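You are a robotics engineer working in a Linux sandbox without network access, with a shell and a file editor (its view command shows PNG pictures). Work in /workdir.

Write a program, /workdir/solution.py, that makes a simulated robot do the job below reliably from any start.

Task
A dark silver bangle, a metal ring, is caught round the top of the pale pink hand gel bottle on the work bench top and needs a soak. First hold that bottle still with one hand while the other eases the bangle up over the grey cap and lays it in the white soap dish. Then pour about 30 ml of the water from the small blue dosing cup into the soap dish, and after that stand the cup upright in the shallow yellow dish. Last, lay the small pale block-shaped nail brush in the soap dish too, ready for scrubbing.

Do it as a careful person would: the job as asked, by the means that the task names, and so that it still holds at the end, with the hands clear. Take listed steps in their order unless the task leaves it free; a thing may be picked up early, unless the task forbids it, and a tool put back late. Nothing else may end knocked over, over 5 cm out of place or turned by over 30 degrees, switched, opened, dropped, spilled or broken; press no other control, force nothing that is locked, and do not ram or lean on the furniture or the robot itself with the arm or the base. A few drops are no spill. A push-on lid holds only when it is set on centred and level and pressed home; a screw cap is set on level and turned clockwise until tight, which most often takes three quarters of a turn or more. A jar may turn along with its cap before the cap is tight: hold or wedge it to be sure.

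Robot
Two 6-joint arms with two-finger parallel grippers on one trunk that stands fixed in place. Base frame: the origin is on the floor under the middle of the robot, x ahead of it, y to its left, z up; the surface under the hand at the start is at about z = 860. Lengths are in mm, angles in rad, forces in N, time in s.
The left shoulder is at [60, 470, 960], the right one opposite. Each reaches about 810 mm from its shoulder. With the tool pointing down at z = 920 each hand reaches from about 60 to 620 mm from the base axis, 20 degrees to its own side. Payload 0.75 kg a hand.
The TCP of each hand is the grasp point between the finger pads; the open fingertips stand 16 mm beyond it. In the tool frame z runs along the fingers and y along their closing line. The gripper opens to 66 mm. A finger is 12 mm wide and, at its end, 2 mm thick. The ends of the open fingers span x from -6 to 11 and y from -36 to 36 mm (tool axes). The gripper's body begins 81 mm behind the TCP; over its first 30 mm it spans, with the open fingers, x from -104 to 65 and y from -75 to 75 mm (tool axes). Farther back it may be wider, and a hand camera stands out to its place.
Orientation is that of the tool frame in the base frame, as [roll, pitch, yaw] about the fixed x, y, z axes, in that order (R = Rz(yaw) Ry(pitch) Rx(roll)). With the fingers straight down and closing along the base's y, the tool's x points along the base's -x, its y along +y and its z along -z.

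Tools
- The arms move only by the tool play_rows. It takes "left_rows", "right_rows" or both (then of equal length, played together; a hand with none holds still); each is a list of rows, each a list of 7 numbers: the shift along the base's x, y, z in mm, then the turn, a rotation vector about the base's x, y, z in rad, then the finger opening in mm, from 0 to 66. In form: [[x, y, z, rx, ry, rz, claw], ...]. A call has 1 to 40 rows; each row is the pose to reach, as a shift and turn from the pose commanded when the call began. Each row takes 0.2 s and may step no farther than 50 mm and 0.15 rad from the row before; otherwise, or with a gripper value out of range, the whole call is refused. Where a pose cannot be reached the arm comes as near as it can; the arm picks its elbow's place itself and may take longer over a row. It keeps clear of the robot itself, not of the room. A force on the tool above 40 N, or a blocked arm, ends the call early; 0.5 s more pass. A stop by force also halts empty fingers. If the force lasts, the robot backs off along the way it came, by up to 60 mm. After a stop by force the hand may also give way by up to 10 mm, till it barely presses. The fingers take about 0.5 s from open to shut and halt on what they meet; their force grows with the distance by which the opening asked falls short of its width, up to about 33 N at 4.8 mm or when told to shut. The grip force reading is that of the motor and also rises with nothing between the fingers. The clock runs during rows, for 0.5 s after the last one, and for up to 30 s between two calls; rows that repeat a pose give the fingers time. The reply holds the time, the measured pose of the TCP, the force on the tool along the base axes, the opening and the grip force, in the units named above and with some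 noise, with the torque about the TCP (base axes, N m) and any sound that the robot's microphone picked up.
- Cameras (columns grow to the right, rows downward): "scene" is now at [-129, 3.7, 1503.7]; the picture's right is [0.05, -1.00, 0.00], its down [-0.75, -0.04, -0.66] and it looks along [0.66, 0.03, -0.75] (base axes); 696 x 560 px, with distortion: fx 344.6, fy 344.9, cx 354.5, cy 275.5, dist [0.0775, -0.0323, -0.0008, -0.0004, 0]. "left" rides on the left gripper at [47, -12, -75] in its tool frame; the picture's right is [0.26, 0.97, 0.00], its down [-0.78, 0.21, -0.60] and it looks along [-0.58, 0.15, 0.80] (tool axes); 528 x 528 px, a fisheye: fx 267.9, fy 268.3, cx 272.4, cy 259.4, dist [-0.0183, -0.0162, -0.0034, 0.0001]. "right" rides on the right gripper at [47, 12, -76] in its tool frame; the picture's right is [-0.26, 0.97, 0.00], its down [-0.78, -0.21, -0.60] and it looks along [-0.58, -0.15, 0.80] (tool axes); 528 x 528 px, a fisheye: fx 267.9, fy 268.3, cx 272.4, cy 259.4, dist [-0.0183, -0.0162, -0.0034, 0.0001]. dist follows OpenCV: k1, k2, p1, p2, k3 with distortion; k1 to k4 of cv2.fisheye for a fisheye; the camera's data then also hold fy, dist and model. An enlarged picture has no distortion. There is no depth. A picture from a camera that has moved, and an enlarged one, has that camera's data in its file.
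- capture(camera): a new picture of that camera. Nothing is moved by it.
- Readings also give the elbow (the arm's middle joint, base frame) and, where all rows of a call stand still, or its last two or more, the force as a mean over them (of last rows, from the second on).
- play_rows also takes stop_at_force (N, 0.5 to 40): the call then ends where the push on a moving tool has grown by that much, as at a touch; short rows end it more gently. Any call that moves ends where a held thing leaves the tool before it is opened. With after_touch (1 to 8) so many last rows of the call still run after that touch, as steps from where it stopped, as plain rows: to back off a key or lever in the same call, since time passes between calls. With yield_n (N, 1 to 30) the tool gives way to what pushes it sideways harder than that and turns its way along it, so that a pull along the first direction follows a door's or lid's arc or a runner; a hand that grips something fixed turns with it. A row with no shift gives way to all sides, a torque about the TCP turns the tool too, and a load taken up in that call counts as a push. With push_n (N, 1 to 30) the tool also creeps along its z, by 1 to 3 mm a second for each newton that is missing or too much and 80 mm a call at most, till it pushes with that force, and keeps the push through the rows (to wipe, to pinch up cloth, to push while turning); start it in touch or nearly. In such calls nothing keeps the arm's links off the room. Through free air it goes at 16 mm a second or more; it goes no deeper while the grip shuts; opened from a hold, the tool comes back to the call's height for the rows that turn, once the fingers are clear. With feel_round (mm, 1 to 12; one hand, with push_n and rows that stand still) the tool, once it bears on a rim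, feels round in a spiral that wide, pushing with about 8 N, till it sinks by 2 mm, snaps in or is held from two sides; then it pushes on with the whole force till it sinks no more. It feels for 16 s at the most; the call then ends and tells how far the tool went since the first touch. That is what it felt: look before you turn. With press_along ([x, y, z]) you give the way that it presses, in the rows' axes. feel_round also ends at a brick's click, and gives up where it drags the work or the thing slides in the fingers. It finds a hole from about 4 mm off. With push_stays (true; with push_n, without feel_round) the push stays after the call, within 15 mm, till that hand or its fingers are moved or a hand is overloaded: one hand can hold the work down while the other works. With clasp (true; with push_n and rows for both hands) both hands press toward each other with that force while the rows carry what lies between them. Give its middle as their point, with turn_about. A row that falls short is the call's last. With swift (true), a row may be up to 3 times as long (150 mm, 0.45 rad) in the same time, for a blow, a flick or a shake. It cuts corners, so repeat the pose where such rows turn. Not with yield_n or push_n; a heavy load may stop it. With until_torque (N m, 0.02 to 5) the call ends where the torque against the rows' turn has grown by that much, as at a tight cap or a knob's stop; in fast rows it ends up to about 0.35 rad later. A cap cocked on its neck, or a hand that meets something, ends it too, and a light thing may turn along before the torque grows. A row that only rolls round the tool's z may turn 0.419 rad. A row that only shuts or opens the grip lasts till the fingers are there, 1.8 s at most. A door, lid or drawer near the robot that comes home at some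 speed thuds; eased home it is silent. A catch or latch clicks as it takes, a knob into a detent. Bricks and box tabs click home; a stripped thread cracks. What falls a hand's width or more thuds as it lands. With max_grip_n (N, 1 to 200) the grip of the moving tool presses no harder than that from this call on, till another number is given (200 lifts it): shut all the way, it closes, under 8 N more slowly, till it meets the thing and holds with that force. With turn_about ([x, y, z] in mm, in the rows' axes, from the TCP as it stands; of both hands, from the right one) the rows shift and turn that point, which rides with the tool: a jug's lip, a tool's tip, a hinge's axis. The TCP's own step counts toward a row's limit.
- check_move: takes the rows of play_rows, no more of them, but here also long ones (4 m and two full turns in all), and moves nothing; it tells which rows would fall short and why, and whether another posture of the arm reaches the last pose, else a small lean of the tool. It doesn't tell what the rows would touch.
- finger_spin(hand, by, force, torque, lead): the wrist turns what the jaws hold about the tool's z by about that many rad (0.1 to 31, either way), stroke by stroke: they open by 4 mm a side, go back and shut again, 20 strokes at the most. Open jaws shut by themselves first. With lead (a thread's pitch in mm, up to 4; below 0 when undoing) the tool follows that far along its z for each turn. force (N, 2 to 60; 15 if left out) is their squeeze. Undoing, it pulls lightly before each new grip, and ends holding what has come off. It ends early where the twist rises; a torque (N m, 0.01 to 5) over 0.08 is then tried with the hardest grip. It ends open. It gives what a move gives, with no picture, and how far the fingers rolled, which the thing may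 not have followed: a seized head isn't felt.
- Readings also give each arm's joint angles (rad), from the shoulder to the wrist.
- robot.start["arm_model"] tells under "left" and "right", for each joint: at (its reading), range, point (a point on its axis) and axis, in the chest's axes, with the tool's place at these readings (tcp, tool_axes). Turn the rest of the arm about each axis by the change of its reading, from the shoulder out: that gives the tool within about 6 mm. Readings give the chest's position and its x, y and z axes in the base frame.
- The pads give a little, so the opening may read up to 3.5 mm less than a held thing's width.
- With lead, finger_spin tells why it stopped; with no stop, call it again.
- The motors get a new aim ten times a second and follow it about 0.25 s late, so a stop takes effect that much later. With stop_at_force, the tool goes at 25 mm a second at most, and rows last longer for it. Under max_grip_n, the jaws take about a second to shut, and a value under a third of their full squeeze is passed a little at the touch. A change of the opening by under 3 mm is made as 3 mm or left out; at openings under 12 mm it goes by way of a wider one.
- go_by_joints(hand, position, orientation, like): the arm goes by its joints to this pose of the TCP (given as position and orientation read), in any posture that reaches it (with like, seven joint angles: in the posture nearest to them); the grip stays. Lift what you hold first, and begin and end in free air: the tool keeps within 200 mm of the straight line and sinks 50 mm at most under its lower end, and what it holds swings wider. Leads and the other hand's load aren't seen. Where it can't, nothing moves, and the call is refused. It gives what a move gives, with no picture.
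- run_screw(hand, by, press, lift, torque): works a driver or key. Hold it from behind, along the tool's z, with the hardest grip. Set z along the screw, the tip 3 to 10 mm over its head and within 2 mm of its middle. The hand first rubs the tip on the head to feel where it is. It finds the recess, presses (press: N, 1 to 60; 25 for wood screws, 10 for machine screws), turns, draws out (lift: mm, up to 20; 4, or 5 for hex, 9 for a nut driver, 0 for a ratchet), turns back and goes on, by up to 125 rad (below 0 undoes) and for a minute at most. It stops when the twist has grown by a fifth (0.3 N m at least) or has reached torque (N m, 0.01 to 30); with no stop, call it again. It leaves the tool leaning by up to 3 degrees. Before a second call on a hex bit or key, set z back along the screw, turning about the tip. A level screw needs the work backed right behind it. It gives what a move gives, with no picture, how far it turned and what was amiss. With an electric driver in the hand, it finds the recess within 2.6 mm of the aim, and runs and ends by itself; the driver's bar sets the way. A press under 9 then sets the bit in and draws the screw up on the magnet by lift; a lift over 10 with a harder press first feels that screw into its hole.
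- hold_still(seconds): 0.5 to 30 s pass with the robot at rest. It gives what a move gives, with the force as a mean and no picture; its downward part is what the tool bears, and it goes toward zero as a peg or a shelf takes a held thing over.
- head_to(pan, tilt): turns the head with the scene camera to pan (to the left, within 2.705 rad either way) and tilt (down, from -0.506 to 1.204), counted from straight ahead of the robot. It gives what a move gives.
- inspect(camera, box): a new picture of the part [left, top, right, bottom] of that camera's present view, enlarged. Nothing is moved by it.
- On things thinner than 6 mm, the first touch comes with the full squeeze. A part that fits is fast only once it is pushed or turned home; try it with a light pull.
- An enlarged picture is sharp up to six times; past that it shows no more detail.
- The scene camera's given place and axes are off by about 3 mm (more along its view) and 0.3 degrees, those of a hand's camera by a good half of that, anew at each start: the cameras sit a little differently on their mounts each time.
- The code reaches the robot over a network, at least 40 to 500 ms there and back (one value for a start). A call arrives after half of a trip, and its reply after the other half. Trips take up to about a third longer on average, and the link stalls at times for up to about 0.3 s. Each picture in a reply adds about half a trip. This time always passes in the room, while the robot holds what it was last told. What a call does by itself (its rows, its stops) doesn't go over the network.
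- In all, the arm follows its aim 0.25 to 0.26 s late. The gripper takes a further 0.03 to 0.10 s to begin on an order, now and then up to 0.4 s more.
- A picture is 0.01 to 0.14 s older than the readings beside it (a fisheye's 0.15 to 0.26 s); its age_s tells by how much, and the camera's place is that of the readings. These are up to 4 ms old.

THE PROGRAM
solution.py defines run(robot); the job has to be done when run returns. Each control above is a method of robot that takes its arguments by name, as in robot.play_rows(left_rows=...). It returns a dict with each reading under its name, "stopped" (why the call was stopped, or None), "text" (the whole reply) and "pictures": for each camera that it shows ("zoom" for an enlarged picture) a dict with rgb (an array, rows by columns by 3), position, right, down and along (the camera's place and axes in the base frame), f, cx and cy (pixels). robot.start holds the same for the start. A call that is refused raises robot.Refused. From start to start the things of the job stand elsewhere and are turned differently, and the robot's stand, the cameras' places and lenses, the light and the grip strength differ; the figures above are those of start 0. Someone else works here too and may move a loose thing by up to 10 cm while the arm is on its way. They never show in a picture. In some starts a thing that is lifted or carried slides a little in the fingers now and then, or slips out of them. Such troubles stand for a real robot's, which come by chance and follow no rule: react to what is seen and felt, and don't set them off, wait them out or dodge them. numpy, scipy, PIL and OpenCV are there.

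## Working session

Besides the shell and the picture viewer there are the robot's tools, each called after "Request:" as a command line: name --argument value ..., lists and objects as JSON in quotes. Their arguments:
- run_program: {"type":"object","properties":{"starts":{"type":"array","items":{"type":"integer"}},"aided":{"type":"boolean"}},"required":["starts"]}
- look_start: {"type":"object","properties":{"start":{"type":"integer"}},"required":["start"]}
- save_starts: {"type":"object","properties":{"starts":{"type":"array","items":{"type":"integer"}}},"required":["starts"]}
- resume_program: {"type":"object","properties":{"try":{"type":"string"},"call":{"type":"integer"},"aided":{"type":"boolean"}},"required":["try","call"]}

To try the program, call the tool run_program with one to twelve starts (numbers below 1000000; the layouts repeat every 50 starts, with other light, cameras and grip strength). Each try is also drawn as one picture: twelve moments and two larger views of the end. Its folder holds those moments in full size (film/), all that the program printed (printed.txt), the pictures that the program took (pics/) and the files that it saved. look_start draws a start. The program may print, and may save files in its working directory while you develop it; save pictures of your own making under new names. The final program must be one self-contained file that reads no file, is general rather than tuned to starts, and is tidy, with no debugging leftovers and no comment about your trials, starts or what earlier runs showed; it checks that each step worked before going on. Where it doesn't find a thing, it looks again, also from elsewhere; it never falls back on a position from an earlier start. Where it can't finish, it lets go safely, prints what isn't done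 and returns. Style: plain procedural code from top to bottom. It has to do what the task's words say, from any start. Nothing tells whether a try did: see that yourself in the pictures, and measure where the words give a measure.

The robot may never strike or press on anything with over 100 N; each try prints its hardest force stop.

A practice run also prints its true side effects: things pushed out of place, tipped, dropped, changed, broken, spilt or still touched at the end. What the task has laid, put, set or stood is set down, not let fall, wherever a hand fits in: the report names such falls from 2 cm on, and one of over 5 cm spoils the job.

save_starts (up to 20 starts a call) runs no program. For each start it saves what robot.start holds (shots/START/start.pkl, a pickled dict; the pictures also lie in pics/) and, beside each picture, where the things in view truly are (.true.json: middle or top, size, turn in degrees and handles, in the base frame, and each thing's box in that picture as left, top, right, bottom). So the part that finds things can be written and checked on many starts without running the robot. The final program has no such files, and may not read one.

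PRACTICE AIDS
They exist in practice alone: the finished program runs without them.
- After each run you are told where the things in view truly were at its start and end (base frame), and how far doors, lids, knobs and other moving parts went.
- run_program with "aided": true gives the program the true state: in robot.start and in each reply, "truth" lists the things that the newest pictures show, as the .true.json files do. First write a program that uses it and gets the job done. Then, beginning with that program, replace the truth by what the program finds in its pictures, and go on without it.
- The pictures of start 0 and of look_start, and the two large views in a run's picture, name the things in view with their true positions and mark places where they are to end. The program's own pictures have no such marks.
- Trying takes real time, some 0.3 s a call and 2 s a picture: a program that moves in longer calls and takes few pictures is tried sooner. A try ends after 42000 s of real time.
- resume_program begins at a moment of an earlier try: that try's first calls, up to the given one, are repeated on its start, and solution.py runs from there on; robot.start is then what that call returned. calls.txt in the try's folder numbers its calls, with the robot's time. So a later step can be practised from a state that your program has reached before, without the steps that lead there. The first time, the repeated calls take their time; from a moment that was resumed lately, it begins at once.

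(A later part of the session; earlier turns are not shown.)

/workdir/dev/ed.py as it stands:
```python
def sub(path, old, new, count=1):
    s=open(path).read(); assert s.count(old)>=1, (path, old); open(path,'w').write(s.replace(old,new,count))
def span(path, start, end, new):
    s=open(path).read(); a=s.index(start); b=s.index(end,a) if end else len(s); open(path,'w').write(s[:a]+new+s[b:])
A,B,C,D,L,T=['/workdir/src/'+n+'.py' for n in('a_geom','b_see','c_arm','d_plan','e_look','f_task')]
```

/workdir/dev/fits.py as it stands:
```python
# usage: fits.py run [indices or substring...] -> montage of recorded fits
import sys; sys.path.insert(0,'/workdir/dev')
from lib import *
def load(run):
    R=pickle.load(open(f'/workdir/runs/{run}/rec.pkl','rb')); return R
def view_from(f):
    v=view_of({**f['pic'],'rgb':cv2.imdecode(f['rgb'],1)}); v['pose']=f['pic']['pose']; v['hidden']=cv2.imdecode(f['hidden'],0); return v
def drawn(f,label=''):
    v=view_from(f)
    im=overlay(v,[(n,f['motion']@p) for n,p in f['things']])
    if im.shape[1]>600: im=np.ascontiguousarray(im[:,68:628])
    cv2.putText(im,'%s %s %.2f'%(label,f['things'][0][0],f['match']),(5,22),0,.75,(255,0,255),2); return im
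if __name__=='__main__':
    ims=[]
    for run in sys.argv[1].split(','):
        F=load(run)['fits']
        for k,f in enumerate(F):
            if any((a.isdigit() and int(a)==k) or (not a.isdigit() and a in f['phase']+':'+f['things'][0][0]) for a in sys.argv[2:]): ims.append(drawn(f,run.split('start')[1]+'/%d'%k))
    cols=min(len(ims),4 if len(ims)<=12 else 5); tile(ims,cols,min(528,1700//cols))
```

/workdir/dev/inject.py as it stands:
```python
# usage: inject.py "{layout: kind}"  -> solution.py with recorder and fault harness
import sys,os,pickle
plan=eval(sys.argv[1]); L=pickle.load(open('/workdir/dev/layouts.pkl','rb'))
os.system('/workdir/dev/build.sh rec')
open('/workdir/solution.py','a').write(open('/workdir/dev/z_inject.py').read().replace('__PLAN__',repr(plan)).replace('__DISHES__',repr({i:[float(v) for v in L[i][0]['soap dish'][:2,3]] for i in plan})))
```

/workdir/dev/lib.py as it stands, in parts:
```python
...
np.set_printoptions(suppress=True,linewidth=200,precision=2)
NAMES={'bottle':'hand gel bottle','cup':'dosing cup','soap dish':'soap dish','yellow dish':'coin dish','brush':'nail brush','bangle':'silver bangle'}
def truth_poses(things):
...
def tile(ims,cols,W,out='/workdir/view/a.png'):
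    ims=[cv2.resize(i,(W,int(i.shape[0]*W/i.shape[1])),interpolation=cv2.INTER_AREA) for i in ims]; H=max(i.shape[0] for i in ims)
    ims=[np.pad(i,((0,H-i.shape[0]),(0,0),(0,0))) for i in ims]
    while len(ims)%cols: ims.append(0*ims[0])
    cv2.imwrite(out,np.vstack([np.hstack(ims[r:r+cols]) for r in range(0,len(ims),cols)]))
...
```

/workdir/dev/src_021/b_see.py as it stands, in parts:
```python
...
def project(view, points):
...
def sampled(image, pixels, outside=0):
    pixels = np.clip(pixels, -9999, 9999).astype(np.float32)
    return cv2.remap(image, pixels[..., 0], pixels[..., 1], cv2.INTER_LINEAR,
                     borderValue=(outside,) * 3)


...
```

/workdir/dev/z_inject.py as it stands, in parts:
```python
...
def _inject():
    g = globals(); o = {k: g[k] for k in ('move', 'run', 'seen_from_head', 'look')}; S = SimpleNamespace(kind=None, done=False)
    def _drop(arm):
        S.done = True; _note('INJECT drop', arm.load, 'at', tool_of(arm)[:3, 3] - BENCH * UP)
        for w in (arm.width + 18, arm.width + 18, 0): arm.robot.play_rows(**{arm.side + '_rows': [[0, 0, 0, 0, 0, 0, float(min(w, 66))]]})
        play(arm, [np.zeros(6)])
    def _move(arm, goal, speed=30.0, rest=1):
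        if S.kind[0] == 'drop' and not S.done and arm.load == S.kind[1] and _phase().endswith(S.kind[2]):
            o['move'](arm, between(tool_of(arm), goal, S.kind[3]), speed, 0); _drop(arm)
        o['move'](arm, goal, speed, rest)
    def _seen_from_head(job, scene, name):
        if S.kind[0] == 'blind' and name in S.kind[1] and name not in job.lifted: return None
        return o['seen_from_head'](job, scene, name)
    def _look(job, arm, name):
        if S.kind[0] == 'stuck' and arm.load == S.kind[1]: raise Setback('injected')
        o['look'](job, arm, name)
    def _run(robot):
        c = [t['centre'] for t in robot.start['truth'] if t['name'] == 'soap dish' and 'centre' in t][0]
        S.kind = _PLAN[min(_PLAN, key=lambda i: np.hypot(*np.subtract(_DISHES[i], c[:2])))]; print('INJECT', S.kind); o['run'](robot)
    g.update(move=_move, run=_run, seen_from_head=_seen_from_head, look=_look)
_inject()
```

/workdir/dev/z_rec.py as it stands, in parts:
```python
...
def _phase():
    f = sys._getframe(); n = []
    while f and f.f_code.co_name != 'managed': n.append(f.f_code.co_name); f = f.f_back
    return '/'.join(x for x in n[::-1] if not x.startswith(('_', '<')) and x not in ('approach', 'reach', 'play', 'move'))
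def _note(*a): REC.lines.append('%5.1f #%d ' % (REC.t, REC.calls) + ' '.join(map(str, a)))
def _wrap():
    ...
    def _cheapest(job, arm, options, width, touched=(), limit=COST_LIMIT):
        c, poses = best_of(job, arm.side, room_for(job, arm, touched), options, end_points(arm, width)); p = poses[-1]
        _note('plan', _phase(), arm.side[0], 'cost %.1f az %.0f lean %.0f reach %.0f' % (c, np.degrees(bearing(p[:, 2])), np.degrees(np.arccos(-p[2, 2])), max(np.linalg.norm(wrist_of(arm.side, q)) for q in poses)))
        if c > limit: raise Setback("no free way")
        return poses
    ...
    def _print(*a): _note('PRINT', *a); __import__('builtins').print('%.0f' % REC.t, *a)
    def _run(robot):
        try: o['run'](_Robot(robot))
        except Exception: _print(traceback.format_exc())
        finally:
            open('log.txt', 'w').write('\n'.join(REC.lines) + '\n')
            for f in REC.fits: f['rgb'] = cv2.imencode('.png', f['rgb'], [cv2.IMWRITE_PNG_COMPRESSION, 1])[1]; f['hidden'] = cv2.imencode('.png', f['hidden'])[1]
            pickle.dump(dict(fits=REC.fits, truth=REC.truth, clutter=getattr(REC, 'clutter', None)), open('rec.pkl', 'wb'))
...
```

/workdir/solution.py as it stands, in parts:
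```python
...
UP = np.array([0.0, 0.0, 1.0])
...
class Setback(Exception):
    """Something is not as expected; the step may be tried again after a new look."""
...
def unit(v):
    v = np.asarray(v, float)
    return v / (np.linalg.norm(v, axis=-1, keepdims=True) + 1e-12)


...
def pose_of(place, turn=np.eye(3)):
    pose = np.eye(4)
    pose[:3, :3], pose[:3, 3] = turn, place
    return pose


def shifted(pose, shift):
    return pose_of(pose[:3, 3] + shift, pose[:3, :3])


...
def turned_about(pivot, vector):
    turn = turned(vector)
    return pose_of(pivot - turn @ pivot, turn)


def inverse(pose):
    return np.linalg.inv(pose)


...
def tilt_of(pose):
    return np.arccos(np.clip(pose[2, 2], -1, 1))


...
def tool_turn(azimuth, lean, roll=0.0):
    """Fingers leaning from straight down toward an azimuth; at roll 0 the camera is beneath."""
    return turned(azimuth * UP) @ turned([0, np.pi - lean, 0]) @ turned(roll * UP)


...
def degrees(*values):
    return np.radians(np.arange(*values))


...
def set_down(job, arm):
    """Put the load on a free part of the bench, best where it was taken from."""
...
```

```bash
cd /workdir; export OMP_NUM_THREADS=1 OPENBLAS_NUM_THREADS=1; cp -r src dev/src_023
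cat > dev/wet.py <<'E'
import sys,re; sys.path.insert(0,'/workdir/dev')
from lib import *
from fits import load, view_from
ims=[]
for run in sys.argv[1:]:
    F=load(run)['fits']
    ks=[k for k,f in enumerate(F) if f['phase'].startswith('lay_brush/lay_in_soap_dish/look') and f['things'][0][0]=='soap dish']
    f=F[ks[0]]; v=view_from(f); dish=f['motion']@f['things'][0][1]
    g=np.stack(np.meshgrid(np.arange(125,-125,-.6),np.arange(125,-125,-.6)),-1)[...,::-1]
    pts=np.concatenate([g+dish[:2,3],np.full(g.shape[:2]+(1,),dish[2,3])],-1)
    im=sampled(v['rgb'],project(v,pts.reshape(-1,3)).reshape(g.shape))[:,:,::-1].copy()
    cv2.putText(im,run.split('start')[1],(5,22),0,.75,(255,0,255),2); ims.append(im)
tile(ims,4,420)
E
python dev/wet.py $(ls runs | grep ^023_); grep -h "WATER\|Setback" runs/023_*/log.txt | awk '{printf "%s ", $4}'; echo; grep -H "HOLD.*cup" runs/023_*/log.txt | grep -v kept | cut -c1-190
```

```text
44.1 13.4 44.1 15.5 Setback: 44.4 15.4 44.4 15.3 44.4 14.3 43.8 13.0 Setback: 44.1 14.1 44.1 14.5 44.1 14.5 44.4 14.0 44.4 14.4 44.4 14.6 
runs/023_start456/log.txt:129.7 #62 HOLD 40 pour_water/take_cup cup matches 0.55>0.73 d [ 2.   0.5 -2.1] rot [-1.6 -0.5 -0.3] w 46.1
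runs/023_start460/log.txt:127.5 #62 HOLD 41 pour_water/take_cup cup matches 0.47>0.77 d [ 2.  -0.9 -2. ] rot [-2.3  0.9 -1.3] w 46.4
runs/023_start460/log.txt:172.5 #76 HOLD 47 stand_cup/look cup matches 0.60>0.79 d [ 0.4  0.1 -2.1] rot [-0.1 -0.2  0.2] w 45.6
runs/023_start462/log.txt:136.4 #63 HOLD 40 pour_water/take_cup cup matches 0.61>0.76 d [ 0.9 -0.5 -0.6] rot [ 1.   0.6 -0. ] w 46.8
runs/023_start463/log.txt:135.1 #63 HOLD 40 pour_water/take_cup cup matches 0.63>0.81 d [ 0.3  1.1 -1. ] rot [2.2 1.  0.9] w 46.7
runs/023_start464/log.txt:141.2 #66 HOLD 43 pour_water/take_cup cup matches 0.63>0.73 d [ 1.2  0.3 -1.6] rot [-1.3 -0.3  0.5] w 46.5
runs/023_start473/log.txt:137.3 #65 HOLD 42 pour_water/take_cup cup matches 0.42>0.78 d [-0.9 -1.4 -0.3] rot [-0.6  1.2 -0.6] w 46.6
runs/023_start474/log.txt:149.0 #63 HOLD 41 pour_water/take_cup cup matches 0.54>0.77 d [ 2.3 -0.6 -3.1] rot [0.1 0.1 0.2] w 46.0
runs/023_start474/log.txt:199.1 #77 HOLD 47 stand_cup/look cup matches 0.66>0.77 d [ 0.8  0.1 -1.1] rot [1.  0.6 1.1] w 45.6
runs/023_start481/log.txt:140.3 #63 HOLD 40 pour_water/take_cup cup matches 0.60>0.77 d [ 0.2 -0.2 -1.4] rot [-0.5  0.5 -0.3] w 46.5
```

View /workdir/view/a.png

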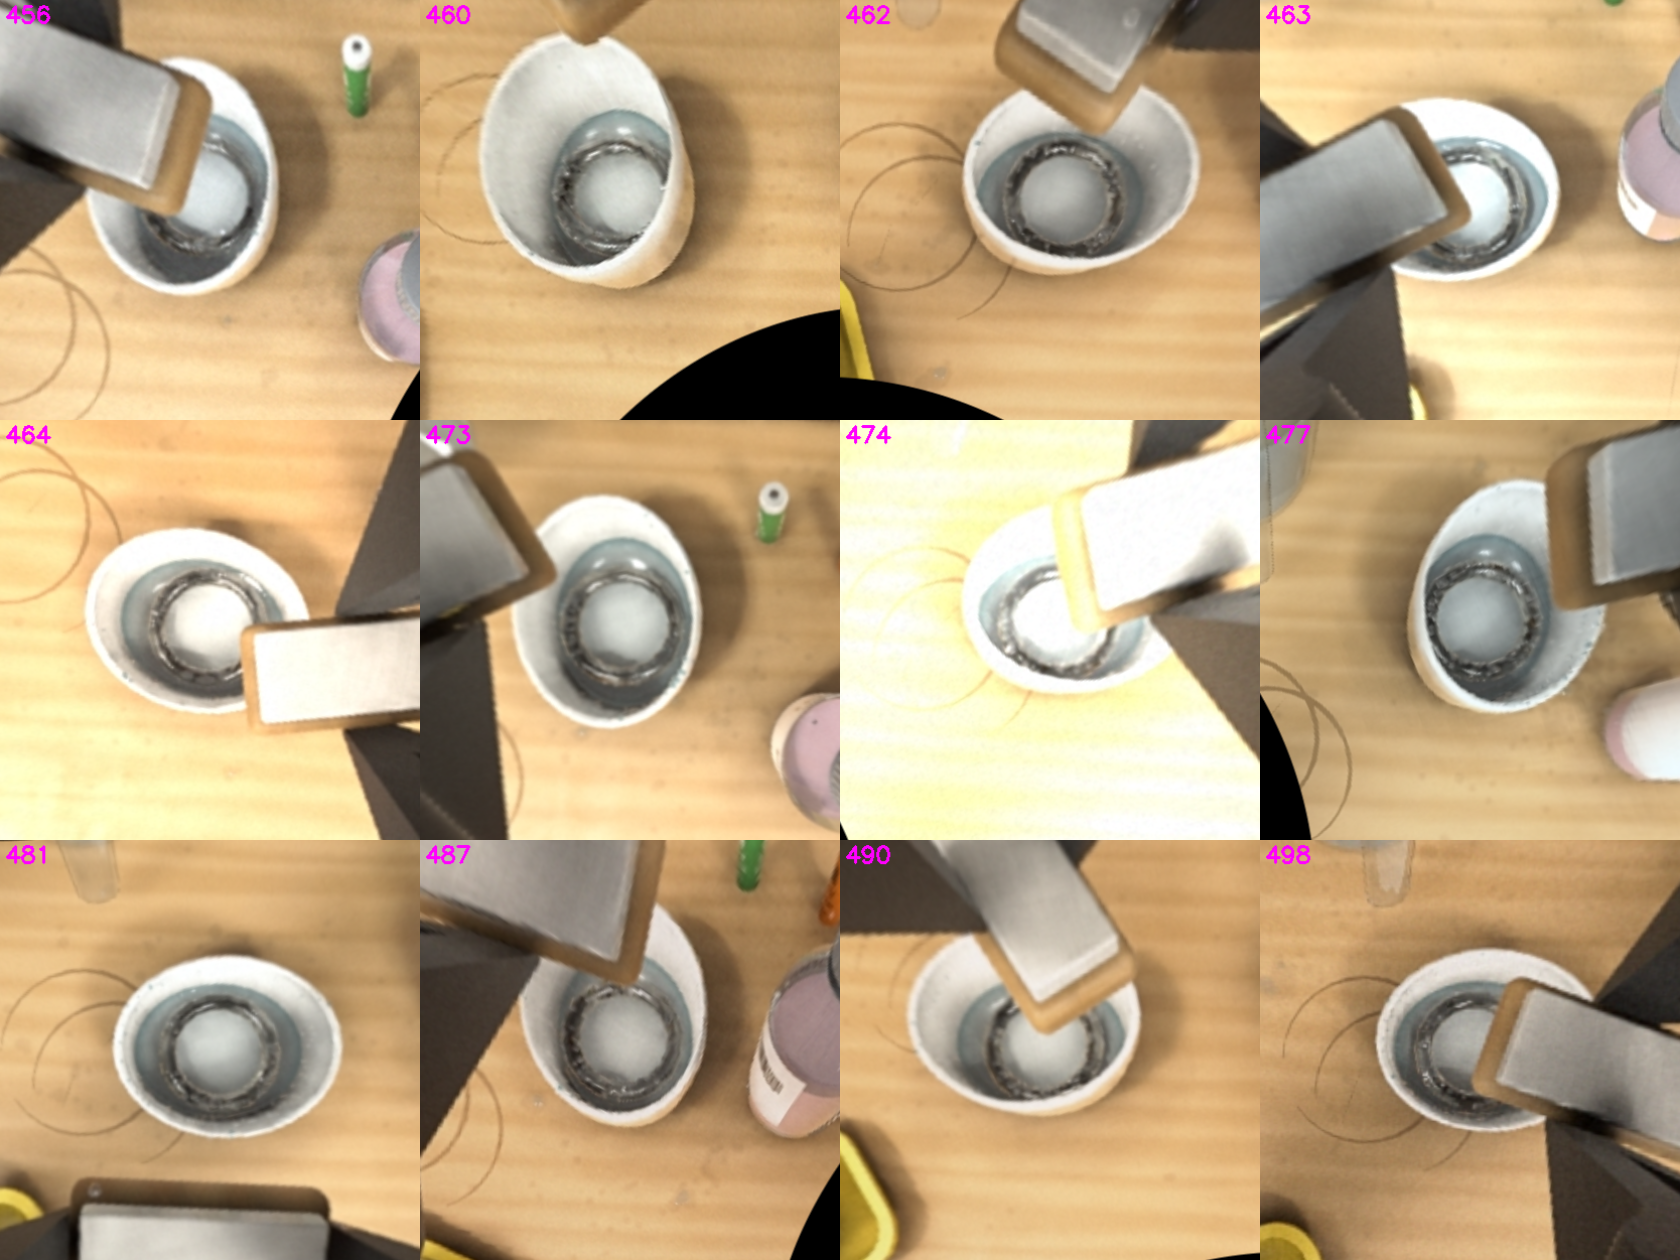

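```bash
cd /workdir; python - <<'E'
import sys; sys.path.insert(0,'dev')
from ed import *
p='/workdir/dev/z_inject.py'
sub(p,"('move', 'run', 'seen_from_head', 'look')","('move', 'run', 'seen_from_head', 'look', 'reach', 'check_hold_on_cup')")
sub(p,"    def _run(robot):","""    def _reach(job, arm, name, near, goal, tolerance):
        if S.kind[0] == 'hold' and name == 'cup' and not S.done:
            S.done = True; m = shifted(turned_about(goal[:3, 3], np.radians(S.kind[2]) * unit(np.cross(UP, goal[:3, 2]))), S.kind[1] * UP); near, goal = m @ near, m @ goal
        o['reach'](job, arm, name, near, goal, tolerance)
    def _check_hold_on_cup(job, arm):
        h = inverse(arm.hold); _note('CUPHOLD h %.1f lean %.1f' % (h[2, 3], 180 - np.degrees(tilt_of(h))))
        if S.kind[0] == 'second' and not S.done and 'pour_water/pour' in _phase():
            S.done = True; set_down(job, arm); raise Setback('injected slide')
        o['check_hold_on_cup'](job, arm)
    def _run(robot):""")
sub(p,"look=_look)","look=_look, reach=_reach, check_hold_on_cup=_check_hold_on_cup)")
sub('/workdir/dev/z_rec.py',"np.arccos(-p[2, 2])","np.arccos(np.clip(-p[2, 2], -1, 1))",2)
E
python dev/inject.py "{1:('hold',14,0), 3:('hold',13,0), 19:('hold',10,18), 8:('hold',6,19), 10:('hold',9,11), 26:('hold',10,12), 4:('second',), 23:('second',), 27:('stuck','cup'), 9:('stuck','brush'), 15:('stuck','bangle'), 17:('drop','cup','take_cup',0.3)}"
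python - <<'E'
import sys; sys.path.insert(0,'/workdir/dev')
from lib import *
g=pose_of([400,200,900],tool_turn(-1,0.9)); m=turned_about(g[:3,3],np.radians(15)*unit(np.cross(UP,g[:3,2]))); print(np.degrees(np.arccos(-(m@g)[2,2])),np.degrees(.9))
E
```

```text
1621 solution.py
36.56620156179325 51.56620156177409
```

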